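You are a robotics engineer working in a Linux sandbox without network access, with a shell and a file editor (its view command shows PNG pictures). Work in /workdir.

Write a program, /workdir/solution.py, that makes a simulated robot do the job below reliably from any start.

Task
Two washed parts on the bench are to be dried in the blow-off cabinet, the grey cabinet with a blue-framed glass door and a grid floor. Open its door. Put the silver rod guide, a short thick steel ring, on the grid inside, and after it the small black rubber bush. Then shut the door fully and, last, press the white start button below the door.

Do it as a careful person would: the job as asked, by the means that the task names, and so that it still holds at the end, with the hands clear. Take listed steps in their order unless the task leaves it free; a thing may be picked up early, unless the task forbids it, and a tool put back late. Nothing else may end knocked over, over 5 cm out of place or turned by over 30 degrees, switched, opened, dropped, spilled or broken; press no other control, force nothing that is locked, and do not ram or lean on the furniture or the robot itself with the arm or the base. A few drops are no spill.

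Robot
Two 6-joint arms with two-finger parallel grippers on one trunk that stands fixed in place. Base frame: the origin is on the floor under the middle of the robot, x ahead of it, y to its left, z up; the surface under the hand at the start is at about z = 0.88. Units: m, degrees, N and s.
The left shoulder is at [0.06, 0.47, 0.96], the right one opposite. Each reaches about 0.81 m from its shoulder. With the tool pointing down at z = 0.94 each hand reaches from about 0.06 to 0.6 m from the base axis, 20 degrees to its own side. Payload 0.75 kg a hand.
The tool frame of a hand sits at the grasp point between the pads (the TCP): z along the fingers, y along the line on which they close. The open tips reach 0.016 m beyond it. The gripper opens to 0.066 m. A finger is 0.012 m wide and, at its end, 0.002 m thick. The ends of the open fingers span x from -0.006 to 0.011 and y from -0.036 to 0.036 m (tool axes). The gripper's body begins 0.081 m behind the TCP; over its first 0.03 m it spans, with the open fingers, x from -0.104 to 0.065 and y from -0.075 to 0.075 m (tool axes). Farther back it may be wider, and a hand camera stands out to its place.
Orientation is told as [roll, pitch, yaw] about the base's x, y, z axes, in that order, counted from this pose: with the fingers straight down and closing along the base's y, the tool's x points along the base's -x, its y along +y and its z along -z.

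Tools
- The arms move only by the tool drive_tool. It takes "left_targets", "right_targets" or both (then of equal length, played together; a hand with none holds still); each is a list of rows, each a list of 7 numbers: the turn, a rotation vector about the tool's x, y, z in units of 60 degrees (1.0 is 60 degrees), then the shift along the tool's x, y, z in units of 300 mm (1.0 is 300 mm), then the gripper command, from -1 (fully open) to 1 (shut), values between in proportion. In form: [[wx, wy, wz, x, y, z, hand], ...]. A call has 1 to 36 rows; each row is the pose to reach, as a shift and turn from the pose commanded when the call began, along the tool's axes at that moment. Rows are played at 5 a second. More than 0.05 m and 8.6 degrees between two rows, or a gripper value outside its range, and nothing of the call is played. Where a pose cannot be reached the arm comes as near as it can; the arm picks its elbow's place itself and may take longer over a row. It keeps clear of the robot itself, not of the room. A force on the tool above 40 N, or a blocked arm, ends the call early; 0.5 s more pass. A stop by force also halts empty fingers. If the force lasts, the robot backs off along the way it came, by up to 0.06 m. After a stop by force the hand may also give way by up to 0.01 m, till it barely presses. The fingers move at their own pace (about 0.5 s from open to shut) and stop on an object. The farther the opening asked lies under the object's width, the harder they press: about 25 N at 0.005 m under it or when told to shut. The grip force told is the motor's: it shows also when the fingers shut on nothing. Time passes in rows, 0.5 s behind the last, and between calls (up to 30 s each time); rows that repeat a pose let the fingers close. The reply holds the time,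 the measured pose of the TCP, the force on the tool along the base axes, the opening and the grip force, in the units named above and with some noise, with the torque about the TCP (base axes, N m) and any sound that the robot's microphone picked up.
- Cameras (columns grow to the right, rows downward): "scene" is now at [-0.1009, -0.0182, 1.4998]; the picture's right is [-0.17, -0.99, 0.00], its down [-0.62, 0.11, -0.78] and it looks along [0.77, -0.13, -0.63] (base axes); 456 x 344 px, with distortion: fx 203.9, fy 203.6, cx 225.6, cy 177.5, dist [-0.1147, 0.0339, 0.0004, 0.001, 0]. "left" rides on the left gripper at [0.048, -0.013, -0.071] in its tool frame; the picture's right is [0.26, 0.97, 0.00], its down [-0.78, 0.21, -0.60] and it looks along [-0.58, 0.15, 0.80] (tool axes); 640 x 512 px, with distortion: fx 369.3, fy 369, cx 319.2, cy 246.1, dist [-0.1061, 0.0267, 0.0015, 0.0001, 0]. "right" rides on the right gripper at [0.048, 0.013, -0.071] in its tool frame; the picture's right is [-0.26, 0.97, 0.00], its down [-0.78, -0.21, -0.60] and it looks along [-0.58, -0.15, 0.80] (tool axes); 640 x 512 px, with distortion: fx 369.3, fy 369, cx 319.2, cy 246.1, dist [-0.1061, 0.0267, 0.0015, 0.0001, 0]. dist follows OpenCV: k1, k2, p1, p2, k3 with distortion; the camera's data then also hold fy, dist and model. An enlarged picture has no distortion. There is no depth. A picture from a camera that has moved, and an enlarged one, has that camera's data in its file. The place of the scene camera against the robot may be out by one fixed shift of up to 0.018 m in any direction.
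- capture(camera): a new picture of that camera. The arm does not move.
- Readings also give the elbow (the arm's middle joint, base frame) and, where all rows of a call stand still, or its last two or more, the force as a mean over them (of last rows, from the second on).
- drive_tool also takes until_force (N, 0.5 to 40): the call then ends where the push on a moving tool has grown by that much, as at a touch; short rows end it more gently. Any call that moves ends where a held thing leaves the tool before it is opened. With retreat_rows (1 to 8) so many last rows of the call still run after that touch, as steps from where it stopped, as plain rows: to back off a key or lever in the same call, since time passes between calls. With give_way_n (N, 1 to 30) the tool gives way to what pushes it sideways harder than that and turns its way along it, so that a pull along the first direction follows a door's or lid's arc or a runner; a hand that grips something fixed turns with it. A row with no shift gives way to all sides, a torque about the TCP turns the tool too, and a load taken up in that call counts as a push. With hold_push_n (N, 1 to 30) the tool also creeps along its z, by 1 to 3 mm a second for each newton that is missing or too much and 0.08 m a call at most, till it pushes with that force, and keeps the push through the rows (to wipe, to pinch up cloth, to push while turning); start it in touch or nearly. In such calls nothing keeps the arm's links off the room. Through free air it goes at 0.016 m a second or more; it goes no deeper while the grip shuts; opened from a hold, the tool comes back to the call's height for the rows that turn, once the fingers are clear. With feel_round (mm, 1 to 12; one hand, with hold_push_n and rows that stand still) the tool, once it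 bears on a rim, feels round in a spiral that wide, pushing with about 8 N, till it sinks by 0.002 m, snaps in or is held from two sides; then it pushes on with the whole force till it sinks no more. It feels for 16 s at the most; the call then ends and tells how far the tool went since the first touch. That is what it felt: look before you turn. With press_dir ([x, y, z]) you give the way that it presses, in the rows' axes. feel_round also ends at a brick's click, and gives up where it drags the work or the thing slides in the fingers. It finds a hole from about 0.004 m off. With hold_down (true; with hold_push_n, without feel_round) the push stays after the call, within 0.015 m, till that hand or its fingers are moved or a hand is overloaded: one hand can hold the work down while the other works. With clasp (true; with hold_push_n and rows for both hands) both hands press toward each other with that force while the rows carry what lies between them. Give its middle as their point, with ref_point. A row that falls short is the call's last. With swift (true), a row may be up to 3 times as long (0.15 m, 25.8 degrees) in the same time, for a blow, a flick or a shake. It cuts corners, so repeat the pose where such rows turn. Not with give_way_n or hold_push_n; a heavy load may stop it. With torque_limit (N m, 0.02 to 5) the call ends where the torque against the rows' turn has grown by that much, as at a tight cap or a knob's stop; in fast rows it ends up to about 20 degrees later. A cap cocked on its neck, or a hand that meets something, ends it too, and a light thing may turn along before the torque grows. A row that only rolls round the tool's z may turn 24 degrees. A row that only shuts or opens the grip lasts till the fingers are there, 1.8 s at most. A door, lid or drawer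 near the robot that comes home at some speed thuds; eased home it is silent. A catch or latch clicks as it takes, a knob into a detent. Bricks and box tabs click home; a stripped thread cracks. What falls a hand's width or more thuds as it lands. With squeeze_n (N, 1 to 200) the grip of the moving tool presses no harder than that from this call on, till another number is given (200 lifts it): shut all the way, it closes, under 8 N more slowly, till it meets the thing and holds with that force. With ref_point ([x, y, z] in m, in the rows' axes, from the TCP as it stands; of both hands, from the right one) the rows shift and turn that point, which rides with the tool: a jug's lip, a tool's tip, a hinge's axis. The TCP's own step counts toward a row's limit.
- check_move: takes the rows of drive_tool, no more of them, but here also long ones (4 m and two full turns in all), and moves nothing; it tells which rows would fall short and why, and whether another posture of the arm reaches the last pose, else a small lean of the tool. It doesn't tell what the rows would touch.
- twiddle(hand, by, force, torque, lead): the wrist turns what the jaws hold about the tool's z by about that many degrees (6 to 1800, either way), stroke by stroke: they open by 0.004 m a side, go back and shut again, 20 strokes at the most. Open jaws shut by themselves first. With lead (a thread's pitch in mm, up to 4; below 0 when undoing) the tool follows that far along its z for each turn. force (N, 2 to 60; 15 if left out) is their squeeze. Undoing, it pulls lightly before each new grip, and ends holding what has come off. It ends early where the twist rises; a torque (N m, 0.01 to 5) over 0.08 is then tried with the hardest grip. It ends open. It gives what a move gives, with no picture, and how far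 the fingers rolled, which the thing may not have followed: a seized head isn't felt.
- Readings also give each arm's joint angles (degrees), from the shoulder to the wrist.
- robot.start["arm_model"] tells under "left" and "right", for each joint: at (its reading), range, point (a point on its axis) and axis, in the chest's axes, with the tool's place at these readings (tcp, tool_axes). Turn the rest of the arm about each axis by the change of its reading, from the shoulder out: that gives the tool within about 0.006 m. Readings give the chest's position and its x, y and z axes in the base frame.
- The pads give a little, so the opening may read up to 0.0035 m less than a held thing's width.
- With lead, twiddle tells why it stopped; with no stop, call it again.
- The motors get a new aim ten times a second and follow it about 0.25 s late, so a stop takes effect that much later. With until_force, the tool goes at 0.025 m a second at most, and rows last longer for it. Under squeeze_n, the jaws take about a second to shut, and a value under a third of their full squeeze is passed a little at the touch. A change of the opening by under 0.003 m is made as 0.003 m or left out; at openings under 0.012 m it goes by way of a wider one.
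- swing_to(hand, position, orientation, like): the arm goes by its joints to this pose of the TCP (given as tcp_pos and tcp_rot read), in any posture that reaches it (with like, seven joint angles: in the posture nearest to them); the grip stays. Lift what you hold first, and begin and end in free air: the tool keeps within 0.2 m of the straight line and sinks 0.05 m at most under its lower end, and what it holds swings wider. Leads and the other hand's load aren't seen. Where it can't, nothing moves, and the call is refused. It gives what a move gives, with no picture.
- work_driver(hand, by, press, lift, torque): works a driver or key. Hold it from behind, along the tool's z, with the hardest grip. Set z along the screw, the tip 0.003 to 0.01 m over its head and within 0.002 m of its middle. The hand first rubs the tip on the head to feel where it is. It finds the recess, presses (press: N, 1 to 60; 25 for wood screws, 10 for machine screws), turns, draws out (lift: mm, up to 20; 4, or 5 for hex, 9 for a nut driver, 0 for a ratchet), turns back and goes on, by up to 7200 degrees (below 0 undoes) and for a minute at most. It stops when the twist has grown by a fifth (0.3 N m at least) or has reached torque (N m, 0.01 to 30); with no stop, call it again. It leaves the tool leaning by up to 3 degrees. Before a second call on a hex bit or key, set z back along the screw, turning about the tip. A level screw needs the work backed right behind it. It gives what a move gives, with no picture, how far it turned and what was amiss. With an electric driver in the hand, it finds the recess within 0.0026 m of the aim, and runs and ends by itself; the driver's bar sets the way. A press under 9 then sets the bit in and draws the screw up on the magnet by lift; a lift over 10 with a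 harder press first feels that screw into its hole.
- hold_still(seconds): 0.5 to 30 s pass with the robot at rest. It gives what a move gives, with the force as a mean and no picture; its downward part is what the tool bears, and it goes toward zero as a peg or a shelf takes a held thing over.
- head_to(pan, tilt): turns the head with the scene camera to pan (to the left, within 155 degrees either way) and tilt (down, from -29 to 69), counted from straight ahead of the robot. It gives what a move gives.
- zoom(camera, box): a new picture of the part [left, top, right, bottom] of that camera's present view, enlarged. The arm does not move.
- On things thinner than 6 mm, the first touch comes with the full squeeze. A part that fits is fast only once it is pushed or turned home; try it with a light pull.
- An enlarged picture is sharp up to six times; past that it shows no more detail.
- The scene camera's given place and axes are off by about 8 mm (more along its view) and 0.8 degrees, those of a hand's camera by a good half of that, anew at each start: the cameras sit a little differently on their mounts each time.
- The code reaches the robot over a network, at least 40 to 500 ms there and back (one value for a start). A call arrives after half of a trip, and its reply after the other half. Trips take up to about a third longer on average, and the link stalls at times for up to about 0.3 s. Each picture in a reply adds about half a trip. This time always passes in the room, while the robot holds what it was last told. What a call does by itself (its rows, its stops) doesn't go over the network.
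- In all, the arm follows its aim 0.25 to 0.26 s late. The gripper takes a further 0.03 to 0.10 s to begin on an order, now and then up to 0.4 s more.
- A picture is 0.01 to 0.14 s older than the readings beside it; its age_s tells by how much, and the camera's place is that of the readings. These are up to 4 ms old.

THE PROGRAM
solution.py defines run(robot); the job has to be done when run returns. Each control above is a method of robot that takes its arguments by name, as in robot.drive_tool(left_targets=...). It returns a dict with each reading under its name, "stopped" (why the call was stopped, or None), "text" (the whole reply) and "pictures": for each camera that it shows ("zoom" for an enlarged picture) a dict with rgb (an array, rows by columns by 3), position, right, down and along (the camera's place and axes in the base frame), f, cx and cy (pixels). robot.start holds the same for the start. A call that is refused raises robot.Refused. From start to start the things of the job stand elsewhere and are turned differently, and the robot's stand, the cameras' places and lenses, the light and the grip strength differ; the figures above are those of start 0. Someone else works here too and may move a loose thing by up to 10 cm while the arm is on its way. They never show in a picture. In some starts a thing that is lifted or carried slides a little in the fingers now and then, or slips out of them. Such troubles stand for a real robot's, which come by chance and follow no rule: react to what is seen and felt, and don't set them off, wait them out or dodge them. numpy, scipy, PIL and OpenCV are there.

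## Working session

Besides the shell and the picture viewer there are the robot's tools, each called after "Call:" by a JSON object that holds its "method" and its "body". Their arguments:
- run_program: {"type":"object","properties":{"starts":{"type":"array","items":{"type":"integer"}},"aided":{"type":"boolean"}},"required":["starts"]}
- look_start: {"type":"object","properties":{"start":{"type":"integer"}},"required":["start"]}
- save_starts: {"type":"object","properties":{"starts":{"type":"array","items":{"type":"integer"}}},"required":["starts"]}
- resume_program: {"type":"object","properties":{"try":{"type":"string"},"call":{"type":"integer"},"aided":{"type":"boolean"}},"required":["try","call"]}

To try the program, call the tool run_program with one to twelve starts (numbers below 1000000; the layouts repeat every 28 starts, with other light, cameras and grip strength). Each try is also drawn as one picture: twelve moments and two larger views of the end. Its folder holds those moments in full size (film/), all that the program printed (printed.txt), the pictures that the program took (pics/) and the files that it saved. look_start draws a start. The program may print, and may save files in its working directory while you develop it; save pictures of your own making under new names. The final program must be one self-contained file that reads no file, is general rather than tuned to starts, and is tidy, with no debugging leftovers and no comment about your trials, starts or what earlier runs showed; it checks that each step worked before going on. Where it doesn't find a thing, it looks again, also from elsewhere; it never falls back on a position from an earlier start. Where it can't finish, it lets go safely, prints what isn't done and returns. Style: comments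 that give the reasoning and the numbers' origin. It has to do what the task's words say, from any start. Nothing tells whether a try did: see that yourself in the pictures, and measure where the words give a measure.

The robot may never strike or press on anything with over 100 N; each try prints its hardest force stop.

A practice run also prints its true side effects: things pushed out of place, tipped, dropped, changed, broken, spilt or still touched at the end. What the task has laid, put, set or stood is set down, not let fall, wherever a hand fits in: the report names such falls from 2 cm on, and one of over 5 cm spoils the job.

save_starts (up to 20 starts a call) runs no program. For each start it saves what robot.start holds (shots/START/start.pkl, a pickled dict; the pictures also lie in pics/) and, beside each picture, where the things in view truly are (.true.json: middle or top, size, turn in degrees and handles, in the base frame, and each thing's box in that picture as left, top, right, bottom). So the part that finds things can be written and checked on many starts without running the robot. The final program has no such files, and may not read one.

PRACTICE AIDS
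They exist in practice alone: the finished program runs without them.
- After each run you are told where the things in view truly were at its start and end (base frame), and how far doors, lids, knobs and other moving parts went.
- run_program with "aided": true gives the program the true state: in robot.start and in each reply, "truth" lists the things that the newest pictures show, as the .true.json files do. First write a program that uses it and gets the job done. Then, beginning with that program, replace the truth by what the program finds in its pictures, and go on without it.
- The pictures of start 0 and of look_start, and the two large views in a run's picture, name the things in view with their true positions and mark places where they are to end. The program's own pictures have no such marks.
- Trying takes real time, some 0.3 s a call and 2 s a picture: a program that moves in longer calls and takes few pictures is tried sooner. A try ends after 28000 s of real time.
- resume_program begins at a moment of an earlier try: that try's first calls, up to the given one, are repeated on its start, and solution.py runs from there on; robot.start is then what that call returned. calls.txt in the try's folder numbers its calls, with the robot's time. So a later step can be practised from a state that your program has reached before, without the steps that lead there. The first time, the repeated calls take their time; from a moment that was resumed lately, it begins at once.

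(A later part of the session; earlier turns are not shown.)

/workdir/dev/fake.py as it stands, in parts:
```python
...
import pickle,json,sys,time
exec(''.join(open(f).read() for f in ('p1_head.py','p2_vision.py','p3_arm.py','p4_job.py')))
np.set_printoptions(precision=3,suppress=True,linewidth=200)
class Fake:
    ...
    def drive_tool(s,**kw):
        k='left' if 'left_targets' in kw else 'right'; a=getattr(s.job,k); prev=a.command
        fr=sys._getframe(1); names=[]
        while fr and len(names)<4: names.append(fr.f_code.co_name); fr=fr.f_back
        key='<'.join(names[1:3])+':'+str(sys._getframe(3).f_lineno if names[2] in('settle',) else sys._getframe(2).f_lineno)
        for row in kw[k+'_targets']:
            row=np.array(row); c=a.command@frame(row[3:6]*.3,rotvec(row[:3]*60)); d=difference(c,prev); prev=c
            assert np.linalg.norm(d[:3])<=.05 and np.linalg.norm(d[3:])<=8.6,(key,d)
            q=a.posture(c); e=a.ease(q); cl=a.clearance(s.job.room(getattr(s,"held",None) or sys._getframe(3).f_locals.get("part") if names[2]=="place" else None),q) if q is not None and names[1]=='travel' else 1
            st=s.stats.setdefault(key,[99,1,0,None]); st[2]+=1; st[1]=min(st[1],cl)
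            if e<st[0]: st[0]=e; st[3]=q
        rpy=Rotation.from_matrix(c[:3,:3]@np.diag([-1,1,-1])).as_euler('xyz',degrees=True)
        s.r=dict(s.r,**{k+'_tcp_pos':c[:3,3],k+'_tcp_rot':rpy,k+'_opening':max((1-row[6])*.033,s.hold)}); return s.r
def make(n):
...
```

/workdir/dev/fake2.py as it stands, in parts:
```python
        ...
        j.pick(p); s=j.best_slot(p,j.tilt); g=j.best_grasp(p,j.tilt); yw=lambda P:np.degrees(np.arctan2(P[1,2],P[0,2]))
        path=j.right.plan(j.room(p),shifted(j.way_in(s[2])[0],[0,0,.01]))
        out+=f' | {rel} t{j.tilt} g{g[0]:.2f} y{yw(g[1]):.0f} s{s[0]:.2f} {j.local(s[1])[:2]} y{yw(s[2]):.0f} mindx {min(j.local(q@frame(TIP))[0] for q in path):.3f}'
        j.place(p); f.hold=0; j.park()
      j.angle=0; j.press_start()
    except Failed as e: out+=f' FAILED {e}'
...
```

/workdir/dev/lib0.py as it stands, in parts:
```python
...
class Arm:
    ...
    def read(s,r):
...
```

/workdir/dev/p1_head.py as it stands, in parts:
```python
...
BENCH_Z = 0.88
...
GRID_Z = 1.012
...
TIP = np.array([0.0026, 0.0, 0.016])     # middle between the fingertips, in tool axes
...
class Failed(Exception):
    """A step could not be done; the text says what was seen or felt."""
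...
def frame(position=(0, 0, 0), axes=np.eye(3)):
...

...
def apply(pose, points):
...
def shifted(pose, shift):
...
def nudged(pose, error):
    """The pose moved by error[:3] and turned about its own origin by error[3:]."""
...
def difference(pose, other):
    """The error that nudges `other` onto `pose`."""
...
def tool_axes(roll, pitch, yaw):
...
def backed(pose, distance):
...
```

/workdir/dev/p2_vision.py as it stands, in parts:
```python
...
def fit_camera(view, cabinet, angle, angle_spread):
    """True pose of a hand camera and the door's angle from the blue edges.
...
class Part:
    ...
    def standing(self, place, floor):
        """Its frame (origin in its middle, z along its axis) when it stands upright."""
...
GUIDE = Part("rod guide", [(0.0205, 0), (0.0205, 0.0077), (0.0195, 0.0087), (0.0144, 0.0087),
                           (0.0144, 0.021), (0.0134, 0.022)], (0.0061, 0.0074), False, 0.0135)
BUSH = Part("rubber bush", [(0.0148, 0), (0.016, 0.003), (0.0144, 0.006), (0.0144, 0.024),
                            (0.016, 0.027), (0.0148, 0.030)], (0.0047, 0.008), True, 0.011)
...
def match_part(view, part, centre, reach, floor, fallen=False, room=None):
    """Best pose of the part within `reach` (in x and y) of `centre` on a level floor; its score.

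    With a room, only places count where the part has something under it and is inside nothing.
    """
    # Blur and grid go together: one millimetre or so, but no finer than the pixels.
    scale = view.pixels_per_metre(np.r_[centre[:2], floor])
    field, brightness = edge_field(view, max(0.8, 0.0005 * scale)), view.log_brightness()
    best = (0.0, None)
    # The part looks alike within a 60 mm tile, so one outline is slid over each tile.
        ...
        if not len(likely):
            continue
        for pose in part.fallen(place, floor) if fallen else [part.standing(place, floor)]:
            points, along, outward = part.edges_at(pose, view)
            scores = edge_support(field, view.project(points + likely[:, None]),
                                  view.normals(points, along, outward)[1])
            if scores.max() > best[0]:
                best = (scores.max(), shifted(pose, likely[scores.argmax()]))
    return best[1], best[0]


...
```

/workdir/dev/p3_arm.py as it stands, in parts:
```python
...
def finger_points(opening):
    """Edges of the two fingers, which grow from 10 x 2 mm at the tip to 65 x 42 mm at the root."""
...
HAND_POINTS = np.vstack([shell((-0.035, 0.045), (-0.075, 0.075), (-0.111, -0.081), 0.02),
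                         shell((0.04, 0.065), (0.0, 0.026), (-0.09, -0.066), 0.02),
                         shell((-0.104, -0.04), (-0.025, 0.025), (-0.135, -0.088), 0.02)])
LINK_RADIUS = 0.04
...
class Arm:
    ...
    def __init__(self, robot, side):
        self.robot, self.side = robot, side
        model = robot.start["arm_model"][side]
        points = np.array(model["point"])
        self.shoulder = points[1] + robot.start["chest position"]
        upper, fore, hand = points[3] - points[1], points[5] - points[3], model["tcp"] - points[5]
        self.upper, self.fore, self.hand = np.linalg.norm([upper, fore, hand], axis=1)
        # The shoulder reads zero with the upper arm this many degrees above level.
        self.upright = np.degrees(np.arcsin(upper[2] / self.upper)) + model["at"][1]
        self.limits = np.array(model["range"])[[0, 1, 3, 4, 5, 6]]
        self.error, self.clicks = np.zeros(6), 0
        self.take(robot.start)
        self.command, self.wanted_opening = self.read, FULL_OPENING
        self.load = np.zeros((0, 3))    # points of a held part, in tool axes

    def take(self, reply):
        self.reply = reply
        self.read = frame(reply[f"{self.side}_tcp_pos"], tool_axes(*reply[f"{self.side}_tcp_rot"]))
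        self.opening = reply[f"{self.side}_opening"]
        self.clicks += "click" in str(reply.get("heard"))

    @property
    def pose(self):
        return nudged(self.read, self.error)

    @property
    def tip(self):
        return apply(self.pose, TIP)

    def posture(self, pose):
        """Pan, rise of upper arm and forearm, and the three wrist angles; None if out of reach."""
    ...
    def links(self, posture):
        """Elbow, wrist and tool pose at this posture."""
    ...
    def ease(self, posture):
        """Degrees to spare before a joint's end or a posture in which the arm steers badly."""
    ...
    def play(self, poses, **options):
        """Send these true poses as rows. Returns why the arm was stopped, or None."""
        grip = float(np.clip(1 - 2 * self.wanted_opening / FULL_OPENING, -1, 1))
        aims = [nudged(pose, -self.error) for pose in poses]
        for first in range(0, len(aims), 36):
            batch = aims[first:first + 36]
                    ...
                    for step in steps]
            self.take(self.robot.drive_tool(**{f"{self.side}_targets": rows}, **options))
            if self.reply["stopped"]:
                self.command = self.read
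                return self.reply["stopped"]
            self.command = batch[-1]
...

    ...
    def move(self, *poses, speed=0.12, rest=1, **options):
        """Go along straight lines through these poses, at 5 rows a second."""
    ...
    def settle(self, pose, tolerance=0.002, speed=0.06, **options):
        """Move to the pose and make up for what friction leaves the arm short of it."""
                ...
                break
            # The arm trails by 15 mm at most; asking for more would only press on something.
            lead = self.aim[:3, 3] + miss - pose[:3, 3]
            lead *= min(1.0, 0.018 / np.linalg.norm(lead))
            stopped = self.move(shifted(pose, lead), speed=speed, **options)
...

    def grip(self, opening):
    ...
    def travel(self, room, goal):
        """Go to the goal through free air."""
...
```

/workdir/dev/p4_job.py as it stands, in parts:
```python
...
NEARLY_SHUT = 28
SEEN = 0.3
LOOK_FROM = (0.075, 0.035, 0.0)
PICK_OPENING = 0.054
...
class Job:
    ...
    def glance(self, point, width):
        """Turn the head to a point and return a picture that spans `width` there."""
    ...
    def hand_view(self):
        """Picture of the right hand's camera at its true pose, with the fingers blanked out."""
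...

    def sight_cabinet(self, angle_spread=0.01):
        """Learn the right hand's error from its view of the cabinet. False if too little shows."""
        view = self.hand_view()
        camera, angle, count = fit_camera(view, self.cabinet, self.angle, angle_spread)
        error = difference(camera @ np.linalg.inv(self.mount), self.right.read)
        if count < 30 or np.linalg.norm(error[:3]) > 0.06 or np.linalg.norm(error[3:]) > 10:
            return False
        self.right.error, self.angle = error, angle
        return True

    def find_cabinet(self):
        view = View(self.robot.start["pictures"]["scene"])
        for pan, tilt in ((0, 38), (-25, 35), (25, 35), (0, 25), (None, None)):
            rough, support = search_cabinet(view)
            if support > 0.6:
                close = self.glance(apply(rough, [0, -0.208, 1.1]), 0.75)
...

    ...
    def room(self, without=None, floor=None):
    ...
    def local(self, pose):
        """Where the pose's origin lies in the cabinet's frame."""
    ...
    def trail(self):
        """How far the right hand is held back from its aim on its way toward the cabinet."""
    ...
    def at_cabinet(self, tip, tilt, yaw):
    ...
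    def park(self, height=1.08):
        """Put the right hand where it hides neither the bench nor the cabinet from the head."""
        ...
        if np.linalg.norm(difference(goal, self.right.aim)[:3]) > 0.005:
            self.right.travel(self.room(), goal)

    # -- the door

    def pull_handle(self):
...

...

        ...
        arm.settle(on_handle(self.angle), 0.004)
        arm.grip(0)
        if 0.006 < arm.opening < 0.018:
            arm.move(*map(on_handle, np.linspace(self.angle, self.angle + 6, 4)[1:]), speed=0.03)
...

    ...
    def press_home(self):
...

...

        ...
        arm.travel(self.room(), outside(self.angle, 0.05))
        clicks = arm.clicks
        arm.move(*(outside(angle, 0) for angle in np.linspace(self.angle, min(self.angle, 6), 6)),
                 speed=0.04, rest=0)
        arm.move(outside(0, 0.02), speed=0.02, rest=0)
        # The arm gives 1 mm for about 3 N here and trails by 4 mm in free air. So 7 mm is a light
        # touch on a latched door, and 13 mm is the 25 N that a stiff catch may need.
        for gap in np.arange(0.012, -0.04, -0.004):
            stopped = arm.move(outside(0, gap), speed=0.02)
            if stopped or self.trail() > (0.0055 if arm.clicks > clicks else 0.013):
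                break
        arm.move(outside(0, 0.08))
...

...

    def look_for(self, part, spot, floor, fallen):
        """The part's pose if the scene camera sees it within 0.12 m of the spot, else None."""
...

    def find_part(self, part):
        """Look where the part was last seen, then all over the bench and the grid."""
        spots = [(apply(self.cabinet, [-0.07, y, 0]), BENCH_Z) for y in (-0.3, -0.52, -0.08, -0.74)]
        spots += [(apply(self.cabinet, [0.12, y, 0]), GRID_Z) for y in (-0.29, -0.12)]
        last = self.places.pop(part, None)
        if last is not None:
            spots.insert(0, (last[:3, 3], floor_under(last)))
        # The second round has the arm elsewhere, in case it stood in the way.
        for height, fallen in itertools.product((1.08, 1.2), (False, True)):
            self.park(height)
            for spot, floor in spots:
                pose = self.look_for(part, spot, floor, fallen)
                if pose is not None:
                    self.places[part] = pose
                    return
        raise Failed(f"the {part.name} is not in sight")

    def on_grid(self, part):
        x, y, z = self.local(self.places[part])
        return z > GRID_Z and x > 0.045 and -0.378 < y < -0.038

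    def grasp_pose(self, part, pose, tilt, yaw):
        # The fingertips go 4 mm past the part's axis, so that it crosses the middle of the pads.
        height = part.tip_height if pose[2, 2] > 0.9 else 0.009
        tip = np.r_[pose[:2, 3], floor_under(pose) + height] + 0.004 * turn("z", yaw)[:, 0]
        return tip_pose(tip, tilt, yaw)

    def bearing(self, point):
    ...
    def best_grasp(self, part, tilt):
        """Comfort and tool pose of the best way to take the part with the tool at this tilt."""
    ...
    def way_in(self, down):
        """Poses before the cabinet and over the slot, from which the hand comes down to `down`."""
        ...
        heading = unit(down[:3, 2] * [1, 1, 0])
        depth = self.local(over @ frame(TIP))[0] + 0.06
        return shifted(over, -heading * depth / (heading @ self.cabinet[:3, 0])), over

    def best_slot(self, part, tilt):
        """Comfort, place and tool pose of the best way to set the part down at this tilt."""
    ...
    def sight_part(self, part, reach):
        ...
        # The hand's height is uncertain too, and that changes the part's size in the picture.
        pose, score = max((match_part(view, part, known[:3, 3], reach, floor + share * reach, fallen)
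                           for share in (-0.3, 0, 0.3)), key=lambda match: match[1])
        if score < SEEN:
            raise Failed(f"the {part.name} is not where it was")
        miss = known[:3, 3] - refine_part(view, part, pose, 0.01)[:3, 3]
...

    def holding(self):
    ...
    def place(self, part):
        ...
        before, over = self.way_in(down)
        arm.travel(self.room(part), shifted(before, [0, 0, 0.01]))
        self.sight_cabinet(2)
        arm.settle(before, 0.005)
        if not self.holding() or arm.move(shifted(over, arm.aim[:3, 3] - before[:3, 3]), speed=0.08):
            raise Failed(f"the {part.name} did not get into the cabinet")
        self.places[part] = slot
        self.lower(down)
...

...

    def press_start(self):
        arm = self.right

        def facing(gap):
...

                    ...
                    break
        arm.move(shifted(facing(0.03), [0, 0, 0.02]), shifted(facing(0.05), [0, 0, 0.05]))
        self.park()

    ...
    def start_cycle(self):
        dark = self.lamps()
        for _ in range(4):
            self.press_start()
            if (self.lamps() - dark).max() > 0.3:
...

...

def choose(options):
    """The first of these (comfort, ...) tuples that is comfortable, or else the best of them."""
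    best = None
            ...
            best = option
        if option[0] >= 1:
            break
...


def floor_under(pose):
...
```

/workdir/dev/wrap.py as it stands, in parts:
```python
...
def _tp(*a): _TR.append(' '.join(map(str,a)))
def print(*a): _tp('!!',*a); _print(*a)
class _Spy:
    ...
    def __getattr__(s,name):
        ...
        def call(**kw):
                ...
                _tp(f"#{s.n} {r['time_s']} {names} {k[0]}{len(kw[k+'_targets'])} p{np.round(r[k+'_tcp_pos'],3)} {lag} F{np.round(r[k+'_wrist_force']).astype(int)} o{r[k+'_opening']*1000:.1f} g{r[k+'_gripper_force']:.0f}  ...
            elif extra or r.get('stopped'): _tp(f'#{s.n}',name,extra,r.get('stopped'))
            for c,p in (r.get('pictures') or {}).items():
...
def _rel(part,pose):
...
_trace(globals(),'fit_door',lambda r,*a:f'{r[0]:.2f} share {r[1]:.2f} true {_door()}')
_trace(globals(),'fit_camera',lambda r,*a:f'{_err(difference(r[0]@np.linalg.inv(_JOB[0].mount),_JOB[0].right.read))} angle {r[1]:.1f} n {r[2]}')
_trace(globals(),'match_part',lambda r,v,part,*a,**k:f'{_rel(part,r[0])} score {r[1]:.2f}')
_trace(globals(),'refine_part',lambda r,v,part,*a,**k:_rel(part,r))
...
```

```bash
cd /workdir/dev; python3 - <<'E'
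s=open('p4_job.py').read()
old=s[s.index("    def sight_cabinet("):s.index("    def find_cabinet(")]
s=s.replace(old,'''    def sight_cabinet(self, angle_spread=0.01):
        """Learn the right hand's error from its view of the cabinet. False if too little fits."""
        arm, view = self.right, self.hand_view()
        # Only the sideways error carries over from posture to posture, as it is mostly the
        # cabinet's. Where the picture leaves the rest open, the readings are the best guess.
        view.pose = nudged(arm.read, arm.error * [1, 1, 0, 0, 0, 0]) @ self.mount
        camera, angle, fitting, in_view = fit_camera(view, self.cabinet, self.angle, angle_spread)
        error = difference(camera @ np.linalg.inv(self.mount), arm.read)
        if (fitting < max(30, 0.5 * in_view) or np.linalg.norm(error[:3]) > 0.06
                or np.linalg.norm(error[3:]) > 10):
            return False
        arm.error, self.angle = error, angle
        return True

''')
old=s[s.index("    def look_for("):s.index("    def on_grid(")]
s=s.replace(old,'''    def find_part(self, part):
        """Look where the part was last seen, then all over the bench and the grid."""
        spots = [apply(self.cabinet, [-0.07, y, BENCH_Z]) for y in (-0.5, -0.29, -0.08, -0.71)]
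        spots += [apply(self.cabinet, [0.12, y, GRID_Z]) for y in (-0.29, -0.12)]
        last = self.places.pop(part, None)
        if last is not None:
            spots.insert(0, np.r_[last[:2, 3], floor_under(last)])

        def matches():
            views = []
            for spot in spots:
                # At 0.3 m across, the picture is enlarged six times and at its sharpest.
                views.append(self.glance(spot + [0, 0, 0.015], 0.3))
                yield match_part(views[-1], part, spot, 0.15, spot[2], False, self.room())
            for spot, view in zip(spots, views):
                yield match_part(view, part, spot, 0.15, spot[2], True, self.room())

        # The second round has the arm elsewhere, in case it stood in the way.
        for height in (1.08, 1.2):
            self.park(height)
            score, pose = choose(matches(), SURE)
            if score > SEEN:
                self.places[part] = pose
                return
        raise Failed(f"the {part.name} is not in sight")

''')
old=s[s.index("        pose, score = max((match_part(view"):s.index("        if score < SEEN:\n            raise Failed(f\"the {part.name} is not where")]
s=s.replace(old,'''        score, pose = choose((match_part(view, part, known[:3, 3], reach, floor + rise, fallen)
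                              for rise in reach * np.linspace(-0.5, 0.5, 5)), np.inf)
''')
s=s.replace('''def choose(options):
    """The first of these (comfort, ...) tuples that is comfortable, or else the best of them."""''','''def choose(options, enough=1.0):
    """The first of these (merit, ...) tuples that is good enough, or else the best of them."""''').replace("        if option[0] >= 1:","        if option[0] >= enough:")
s=s.replace("SEEN = 0.3\n","SEEN, SURE = 0.3, 0.5\n")
s=s.replace('''        arm.travel(self.room(part), shifted(before, [0, 0, 0.01]))
        self.sight_cabinet(2)
        arm.settle(before, 0.005)
        if not self.holding() or arm.move(shifted(over, arm.aim[:3, 3] - before[:3, 3]), speed=0.08):
            raise Failed(f"the {part.name} did not get into the cabinet")
''','''        # From here the hand's camera sees the panel past the part.
        arm.travel(self.room(part), self.at_cabinet([-0.075, -0.27, 1.035], self.tilt, 25))
        self.sight_cabinet(2)
        if arm.move(before, over, speed=0.08) or not self.holding():
            raise Failed(f"the {part.name} did not get into the cabinet")
''')
s=s.replace("depth = self.local(over @ frame(TIP))[0] + 0.06","depth = self.local(over @ frame(TIP))[0] + 0.05")
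old=s[s.index("            arm.grip(0)\n            arm.settle(facing(0.008))"):s.index("        arm.move(shifted(facing(0.03)")]
s=s.replace(old,'''            clicks = arm.clicks
            arm.grip(0)
            arm.settle(facing(0.01))
            start = arm.aim
            # The button travels 4 mm and then clicks; the arm gives 1 mm for about 3 N.
            for depth in np.arange(0.006, 0.035, 0.003):
                if (arm.clicks > clicks or self.trail() > firmness
                        or arm.move(shifted(start, depth * self.cabinet[:3, 0]), speed=0.02)):
                    break
''')
s=s.replace("    def press_start(self):","    def press_start(self, firmness):")
s=s.replace('''        for _ in range(4):
            self.press_start()''','''        for firmness in (0.006, 0.008, 0.012, 0.012):
            self.press_start(firmness)''')
s=s.replace('''            self.right.travel(self.room(), goal)

''','''            self.right.travel(self.room(), goal)
            self.right.regain_aim()

''')
open('p4_job.py','w').write(s)

s=open('p2_vision.py').read()
s=s.replace("    return best[1], best[0]\n","    return best\n").replace('''"""Best pose of the part within `reach` (in x and y) of `centre` on a level floor; its score.''','''"""Score and pose of the best match within `reach` (in x and y) of `centre` on a level floor.''')
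open('p2_vision.py','w').write(s)

s=open('p3_arm.py').read()
s=s.replace('''            if self.reply["stopped"]:
                self.command = self.read
''','''            if self.reply["stopped"]:
                self.command, self.adrift = self.read, True
''')
s=s.replace("self.error, self.clicks = np.zeros(6), 0","self.error, self.clicks, self.adrift = np.zeros(6), 0, False")
s=s.replace('''    @property
    def aim(self):''','''    def regain_aim(self):
        """After a stop the motors' aim is known only to a centimetre; in free air, set it anew."""
        if self.adrift:
            angles = Rotation.from_matrix(self.command[:3, :3] @ tool_axes(0, 0, 0))
            self.take(self.robot.swing_to(
                hand=self.side, position=self.command[:3, 3].tolist(),
                orientation=angles.as_euler("xyz", degrees=True).tolist(),
                like=list(self.reply[f"{self.side}_joint angles"])))
            self.adrift = False

    @property
    def aim(self):''')
s=s.replace('''            # The arm trails by 15 mm at most; asking for more would only press on something.''','''            # Friction holds the arm back by 12 mm at most; more would only press on something.''').replace("min(1.0, 0.018 / np.linalg.norm(lead))","min(1.0, 0.012 / np.linalg.norm(lead))")
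open('p3_arm.py','w').write(s)
s=open('wrap.py').read()
s=s.replace("angle {r[1]:.1f} n {r[2]}","angle {r[1]:.1f} n {r[2]}/{r[3]}").replace("f'{_rel(part,r[0])} score {r[1]:.2f}'","f'{_rel(part,r[1])} score {r[0]:.2f}'")
s=s.replace("            elif extra or","            elif name=='swing_to': _tp(f'#{s.n} swing_to',kw,r['right_tcp_pos'],r['right_tcp_rot'],r['right_joint angles'],r['stopped'])\n            elif extra or")
open('wrap.py','w').write(s)
E
sed -i 's/j.press_start()/j.press_start(.006)/; s/path=j.right.plan(j.room(p),shifted(j.way_in(s\[2\])\[0\],\[0,0,.01\]))/path=j.right.plan(j.room(p),j.at_cabinet([-0.075,-0.27,1.035],j.tilt,25))/' fake2.py
sed -i "s/if q is not None and names\[1\]=='travel' else 1/if q is not None and names[1]=='travel' else a.clearance(s.job.room(sys._getframe(3).f_locals.get('part'),GRID_Z),q) if q is not None and names[1:3]==['move','place'] else 1/" fake.py
(python3 fake2.py 0 1 2 3 4 5 6 7 8 9 10 11 12 13 > /tmp/a.txt 2>&1 & python3 fake2.py 14 15 16 17 18 19 20 21 22 23 24 25 26 27 > /tmp/b.txt 2>&1; wait); cat /tmp/a.txt /tmp/b.txt | grep -B1 -E '^ |FAIL|Error' | cut -c1-170; ./mk.sh p5_run.py
```

```text
start 3 [0.425 0.208] | [-0.063 -0.607] t45 g0.95 y-29 s1.16 [ 0.085 -0.22 ] y46 mindx -0.075 | [-0.107 -0.471] t53 g1.00 y-3 s0.66 [ 0.085 -0.285] y11 mindx -0.114 1.5
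   move<place:697 ease 21 clear 0.0 rows 60 [46. 50.  4.  0. 49. -0.]
--
start 16 [0.425 0.208] | [-0.027 -0.628] t45 g0.11 y20 s1.16 [ 0.085 -0.22 ] y46 mindx -0.075 | [-0.064 -0.406] t53 g1.02 y18 s0.66 [ 0.085 -0.285] y11 mindx -0.075 1.6
   move<place:697 ease 21 clear 0.0 rows 60 [46. 50.  4. -0. 49.  0.]
```

```bash
cd /workdir/dev; cat > t13.py <<'E'
exec(open('fake.py').read().split("if __name__")[0])
names='bench plinth buttons rwall lwall roof nozzle door handle drill dhandle dbuttons salt glass platform post head part part'.split()
def why(j,room,pose,op):
    a=j.right; q=a.posture(pose)
    if q is None: return 'unreachable'
    el,wr,p=a.links(q); sets=dict(body=apply(p,HAND_POINTS),fing=apply(p,finger_points(op)),link=np.vstack([np.linspace(el,wr,12),np.linspace(wr,backed(p,.14)[:3,3],4)]))
    out=[]
    for k,P in sets.items():
        local=P@room.inverses[:,:3,:3].transpose(0,2,1)+room.inverses[:,None,:3,3]
        o=np.maximum(room.ranges[:,None,:,0]-local,local-room.ranges[:,None,:,1]); d=np.linalg.norm(np.maximum(o,0),axis=2)+np.minimum(o.max(2),0)-(LINK_RADIUS if k=='link' else 0)
        b,i=np.unravel_index(d.argmin(),d.shape); out.append(f'{k}-{names[b]} {d.min()*1000:.0f} {apply(np.linalg.inv(p),P[i]).round(2) if k!="link" else i}')
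    return f'ease {a.ease(q):.0f} bend {q[4]:.0f} '+'; '.join(out)
if __name__=='__main__':
  f,j,T=make(3); j.angle=92; j.places[GUIDE]=GUIDE.standing(apply(j.cabinet,[.085,-.22,0]),GRID_Z)
  for tilt in (41,53):
    s=j.best_slot(BUSH,tilt); b,o=j.way_in(s[2]); room=j.room(BUSH,GRID_Z); print(tilt,s[0])
    for p in (j.at_cabinet([-0.075,-0.27,1.035],tilt,25),b,nudged(b,difference(o,b)/2),o,s[2],shifted(b,[0,0,.035])): print('  ',why(j,room,p,.044))
  for n,part,nm in ((7,GUIDE,'wet rod guide'),(10,GUIDE,'wet rod guide'),(16,GUIDE,'wet rod guide'),(1,GUIDE,'wet rod guide'),(1,BUSH,'test bush'),(4,BUSH,'test bush')):
    f,j,T=make(n); j.angle=92
    for p,k in ((GUIDE,'wet rod guide'),(BUSH,'test bush'))[part is BUSH:]: j.places[p]=p.standing(T[k]['centre'],BENCH_Z)
    print(n,nm,j.local(j.places[part]))
    for tilt in (41,47,53):
        c,g=j.best_grasp(part,tilt); room=j.room(part,BENCH_Z); print('  ',tilt,round(c,2),'yaw',round(np.degrees(np.arctan2(g[1,2],g[0,2]))),why(j,room,g,PICK_OPENING))
E
python3 t13.py
```

```text
41 0.6420174001535947
   ease 45 bend 51 body-rwall 101 [-0.04 -0.08 -0.08]; fing-plinth 83 [-0.   -0.02  0.02]; link-rwall 160 15
   ease 43 bend 61 body-rwall 80 [-0.1  -0.02 -0.09]; fing-rwall 82 [-0.01 -0.04 -0.02]; link-rwall 137 15
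   ease 35 bend 60 body-rwall 25 [-0.03 -0.08 -0.08]; fing-rwall 36 [-0.03 -0.06 -0.08]; link-rwall 84 15
   ease 23 bend 62 body-rwall 22 [ 0.05 -0.07 -0.08]; fing-part 29 [0.01 0.02 0.02]; link-rwall 58 15
   ease 27 bend 56 body-rwall 22 [ 0.04 -0.07 -0.08]; fing-part 16 [-0.01  0.03  0.  ]; link-rwall 58 15
   ease 39 bend 66 body-roof 75 [-0.1  -0.02 -0.1 ]; fing-rwall 82 [-0.01 -0.04 -0.02]; link-rwall 137 15
53 0.6602148867909909
   ease 43 bend 43 body-rwall 114 [-0.04 -0.07 -0.08]; fing-plinth 83 [ 0.01 -0.02  0.02]; link-rwall 175 15
   ease 50 bend 54 body-rwall 98 [-0.1  -0.02 -0.09]; fing-rwall 85 [-0.01 -0.03  0.  ]; link-rwall 156 15
   ease 42 bend 50 body-rwall 38 [-0.03 -0.08 -0.08]; fing-rwall 45 [-0.03 -0.06 -0.07]; link-rwall 99 15
   ease 32 bend 48 body-rwall 23 [ 0.02 -0.08 -0.08]; fing-part 29 [0.01 0.02 0.02]; link-rwall 61 15
   ease 36 bend 44 body-rwall 23 [ 0.03 -0.08 -0.08]; fing-part 17 [-0.01  0.03  0.  ]; link-rwall 61 15
   ease 46 bend 59 body-rwall 98 [-0.1  -0.02 -0.09]; fing-rwall 85 [-0.01 -0.03  0.  ]; link-rwall 156 15
7 wet rod guide [-0.025 -0.413  0.891]
   41 0.52 yaw 35 ease 14 bend 14 body-rwall 14 [-0.1  -0.03 -0.09]; fing-plinth 13 [-0.   -0.03  0.02]; link-part 70 15
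   47 0.53 yaw 35 ease 14 bend 14 body-part 13 [ 0.05  0.03 -0.07]; fing-plinth 13 [-0.   -0.03  0.02]; link-part 61 15
   53 0.32 yaw 47 ease 25 bend 30 body-part 8 [ 0.04  0.07 -0.08]; fing-plinth 8 [-0.   -0.03  0.02]; link-part 65 15
10 wet rod guide [-0.023 -0.549  0.891]
   41 0.45 yaw -43 ease 42 bend 51 body-drill 11 [-0.1   0.01 -0.09]; fing-drill 30 [-0.   -0.03  0.02]; link-part 64 15
   47 0.66 yaw -13 ease 26 bend 27 body-part 19 [ 0.04  0.06 -0.08]; fing-drill 17 [-0.   -0.03  0.02]; link-part 62 15
   53 0.32 yaw -7 ease 13 bend 26 body-part 8 [ 0.05  0.08 -0.08]; fing-drill 14 [-0.   -0.03  0.02]; link-part 57 15
16 wet rod guide [-0.027 -0.628  0.891]
   41 0.19 yaw 2 ease 9 bend 9 body-drill 5 [-0.1  -0.03 -0.09]; fing-drill 13 [-0.   -0.03  0.02]; link-drill 78 15
   47 0.5 yaw -4 ease 12 bend 16 body-drill 20 [-0.1   0.03 -0.09]; fing-drill 13 [-0.    0.03  0.02]; link-drill 90 15
   53 0.32 yaw -10 ease 10 bend 28 body-drill 33 [-0.1   0.03 -0.09]; fing-drill 10 [-0.    0.03  0.02]; link-drill 99 15
1 wet rod guide [-0.038 -0.573  0.891]
   41 0.65 yaw -4 ease 14 bend 14 body-drill 16 [-0.1   0.01 -0.09]; fing-drill 27 [-0.   -0.03  0.02]; link-drill 89 15
   47 0.98 yaw -16 ease 22 bend 27 body-drill 30 [-0.1   0.01 -0.09]; fing-drill 24 [-0.    0.03  0.02]; link-drill 99 15
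   53 0.88 yaw -22 ease 21 bend 37 body-drill 43 [-0.1   0.02 -0.09]; fing-drill 22 [-0.    0.03  0.02]; link-bench 99 15
1 test bush [ 0.009 -0.463  0.895]
   41 0.45 yaw 21 ease 8 bend 8 body-drill 15 [-0.04 -0.08 -0.11]; fing-plinth 12 [-0.01  0.04 -0.01]; link-drill 61 15
   47 0.37 yaw 27 ease 7 bend 7 body-drill 10 [-0.03 -0.07 -0.11]; fing-plinth 15 [-0.01  0.03  0.  ]; link-drill 58 15
   53 0.26 yaw 3 ease 15 bend 23 body-rwall 31 [-0.1   0.03 -0.09]; fing-plinth 7 [-0.01  0.04 -0.01]; link-plinth 81 15
4 test bush [-0.04  -0.286  0.895]
   41 1.0 yaw 15 ease 20 bend 20 body-plinth 33 [-0.1  -0.03 -0.09]; fing-plinth 25 [-0.   -0.03  0.02]; link-plinth 93 15
   47 1.01 yaw 15 ease 19 bend 19 body-plinth 43 [-0.1  -0.03 -0.09]; fing-plinth 25 [-0.   -0.03  0.02]; link-plinth 105 15
   53 0.99 yaw 9 ease 26 bend 29 body-bench 41 [ 0.07  0.   -0.07]; fing-buttons 25 [-0.    0.03  0.02]; link-bench 97 15
```

```bash
cd /workdir/dev && ls -la && cat mk.sh && wc -l p*.py wrap.py && cat p1_head.py
```

```text
total 180
drwxr-xr-x 2 agent agent  4096 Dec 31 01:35 .
drwxr-xr-x 7 agent agent  4096 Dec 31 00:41 ..
-rw-r--r-- 1 agent agent  3758 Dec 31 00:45 ba.py
-rw-r--r-- 1 agent agent  1308 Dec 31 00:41 e1.py
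-rw-r--r-- 1 agent agent   497 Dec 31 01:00 e2.py
-rw-r--r-- 1 agent agent   372 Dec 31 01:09 e3.py
-rw-r--r-- 1 agent agent  2436 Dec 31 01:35 fake.py
-rw-r--r-- 1 agent agent  1272 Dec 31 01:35 fake2.py
-rw-r--r-- 1 agent agent  3261 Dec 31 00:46 fing.py
-rw-r--r-- 1 agent agent   823 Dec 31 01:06 ld.py
-rw-r--r-- 1 agent agent  3000 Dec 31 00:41 lib0.py
-rwxr-xr-x 1 agent agent   103 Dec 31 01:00 mk.sh
-rw-r--r-- 1 agent agent  4232 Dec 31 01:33 p1_head.py
-rw-r--r-- 1 agent agent 19625 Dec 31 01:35 p2_vision.py
-rw-r--r-- 1 agent agent 14640 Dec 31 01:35 p3_arm.py
-rw-r--r-- 1 agent agent 23724 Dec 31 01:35 p4_job.py
-rw-r--r-- 1 agent agent   833 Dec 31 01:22 p5_run.py
-rw-r--r-- 1 agent agent  1150 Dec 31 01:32 t10.py
-rw-r--r-- 1 agent agent  1200 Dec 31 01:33 t11.py
-rw-r--r-- 1 agent agent   711 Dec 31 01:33 t12.py
-rw-r--r-- 1 agent agent  1937 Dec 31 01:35 t13.py
-rw-r--r-- 1 agent agent  1075 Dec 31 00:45 t2.py
-rw-r--r-- 1 agent agent   951 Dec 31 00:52 t3.py
-rw-r--r-- 1 agent agent   914 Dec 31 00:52 t4.py
-rw-r--r-- 1 agent agent   843 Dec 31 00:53 t5.py
-rw-r--r-- 1 agent agent  2189 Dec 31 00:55 t6.py
-rw-r--r-- 1 agent agent  1385 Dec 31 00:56 t7.py
-rw-r--r-- 1 agent agent   401 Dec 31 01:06 t8.py
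-rw-r--r-- 1 agent agent   617 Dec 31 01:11 t9.py
-rw-r--r-- 1 agent agent  1559 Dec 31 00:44 vis0.py
-rw-r--r-- 1 agent agent  4350 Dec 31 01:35 wrap.py
#!/bin/sh
cd /workdir/dev; cat p1_head.py p2_vision.py p3_arm.py p4_job.py $1 wrap.py > ../solution.py
  110 p1_head.py
  391 p2_vision.py
  277 p3_arm.py
  506 p4_job.py
   19 p5_run.py
   61 wrap.py
 1364 total
"""Dry the rod guide and the rubber bush in the blow-off cabinet.

The right hand pulls the door ajar by its handle and pushes it wide open, then sets the two parts
on the grid. The left hand swings the door most of the way back, the right hand presses it home
and presses START.

The arms' readings are a centimetre and some degrees off, so every aim is taken by eye: outline
models of the cabinet, the parts and the robot's own fingers are fitted to the edges in the
pictures. Lengths are in metres and angles in degrees throughout.
"""
import itertools

import cv2
import numpy as np
from scipy.ndimage import map_coordinates
from scipy.optimize import least_squares
from scipy.spatial.transform import Rotation

# The cabinet, measured in enlarged pictures. Its frame has the origin on the floor under the
# hinge, x into the cabinet (the shut door's face is x = 0), y to the left and z up.
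BENCH_Z = 0.88
BENCH_EDGE_X = -0.165
GRID_Z = 1.012
DOOR = ((0.0, 0.015), (-0.418, 0.002), (1.004, 1.320))      # x, y and z ranges
WINDOW = ((-0.373, -0.043), (1.049, 1.275))                 # y and z ranges
# Corners (y, z) of the blue plate with the buttons, less its two labels and its display.
PANEL = [(-0.308, 0.8875), (-0.2755, 0.8875), (-0.2755, 0.8955), (-0.2305, 0.8955),
         (-0.2305, 0.8875), (-0.1855, 0.8875), (-0.1855, 0.8955), (-0.1405, 0.8955),
         (-0.1405, 0.8875), (-0.108, 0.8875), (-0.108, 0.9925), (-0.141, 0.9925),
         (-0.141, 0.947), (-0.275, 0.947), (-0.275, 0.9925), (-0.308, 0.9925)]
BEZELS = [(-0.163, 0.915), (-0.253, 0.915)]                 # 30 mm rings round START and STOP
HANDLE = np.array([-0.038, -0.396, 1.162])                  # middle of the upright 12 mm bar
START_BUTTON = np.array([-0.013, -0.163, 0.915])            # middle of its 22 mm face
LAMPS = np.array([[-0.008, -0.123, 0.969], [-0.008, -0.293, 0.977]])    # amber and green
DISPLAY = np.array([-0.005, -0.208, 0.969])

# Outline of an open finger as the hand camera sees it, in tool axes: along its upper edge to the
# tip, across the tip and back along the pad. Triangulated from the two mirror-image fingers.
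FINGER = np.array([[0.0123, 0.0422, -0.0057], [0.0077, 0.0331, 0.0162],
                   [-0.0025, 0.0330, 0.0160], [-0.0210, 0.0377, -0.0397]])
TIP = np.array([0.0026, 0.0, 0.016])     # middle between the fingertips, in tool axes
FULL_OPENING = 0.066


class Failed(Exception):
    """A step could not be done; the text says what was seen or felt."""


# ---------------------------------------------------------------------------------- poses

def frame(position=(0, 0, 0), axes=np.eye(3)):
    pose = np.eye(4)
    pose[:3, :3], pose[:3, 3] = axes, position
    return pose


def turn(axis, *angles):
    return Rotation.from_euler(axis, angles if len(angles) > 1 else angles[0],
                               degrees=True).as_matrix()


def rotvec(vector):
    return Rotation.from_rotvec(vector, degrees=True).as_matrix()


def rotvec_of(axes):
    return Rotation.from_matrix(axes).as_rotvec(degrees=True)


def apply(pose, points):
    return np.asarray(points, float) @ pose[:3, :3].T + pose[:3, 3]


def unit(vectors):
    return vectors / np.maximum(np.linalg.norm(vectors, axis=-1, keepdims=True), 1e-12)


def shifted(pose, shift):
    return frame(pose[:3, 3] + shift, pose[:3, :3])


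def nudged(pose, error):
    """The pose moved by error[:3] and turned about its own origin by error[3:]."""
    return frame(pose[:3, 3] + error[:3], rotvec(error[3:]) @ pose[:3, :3])


def difference(pose, other):
    """The error that nudges `other` onto `pose`."""
    return np.r_[pose[:3, 3] - other[:3, 3], rotvec_of(pose[:3, :3] @ other[:3, :3].T)]


def tool_axes(roll, pitch, yaw):
    return turn("xyz", roll, pitch, yaw) @ np.diag([-1.0, 1.0, -1.0])


def tip_pose(tip, tilt, yaw):
    """Tool pose with the fingertips at `tip`, leaning `tilt` from straight down toward `yaw`."""
    axes = tool_axes(0, -tilt, yaw)
    return frame(np.asarray(tip) - axes @ TIP, axes)


def backed(pose, distance):
    return shifted(pose, -distance * pose[:3, 2])


def swung(cabinet, angle):
    """Frame of the door when it stands open by `angle`."""
    return cabinet @ frame(axes=turn("z", -angle))
```

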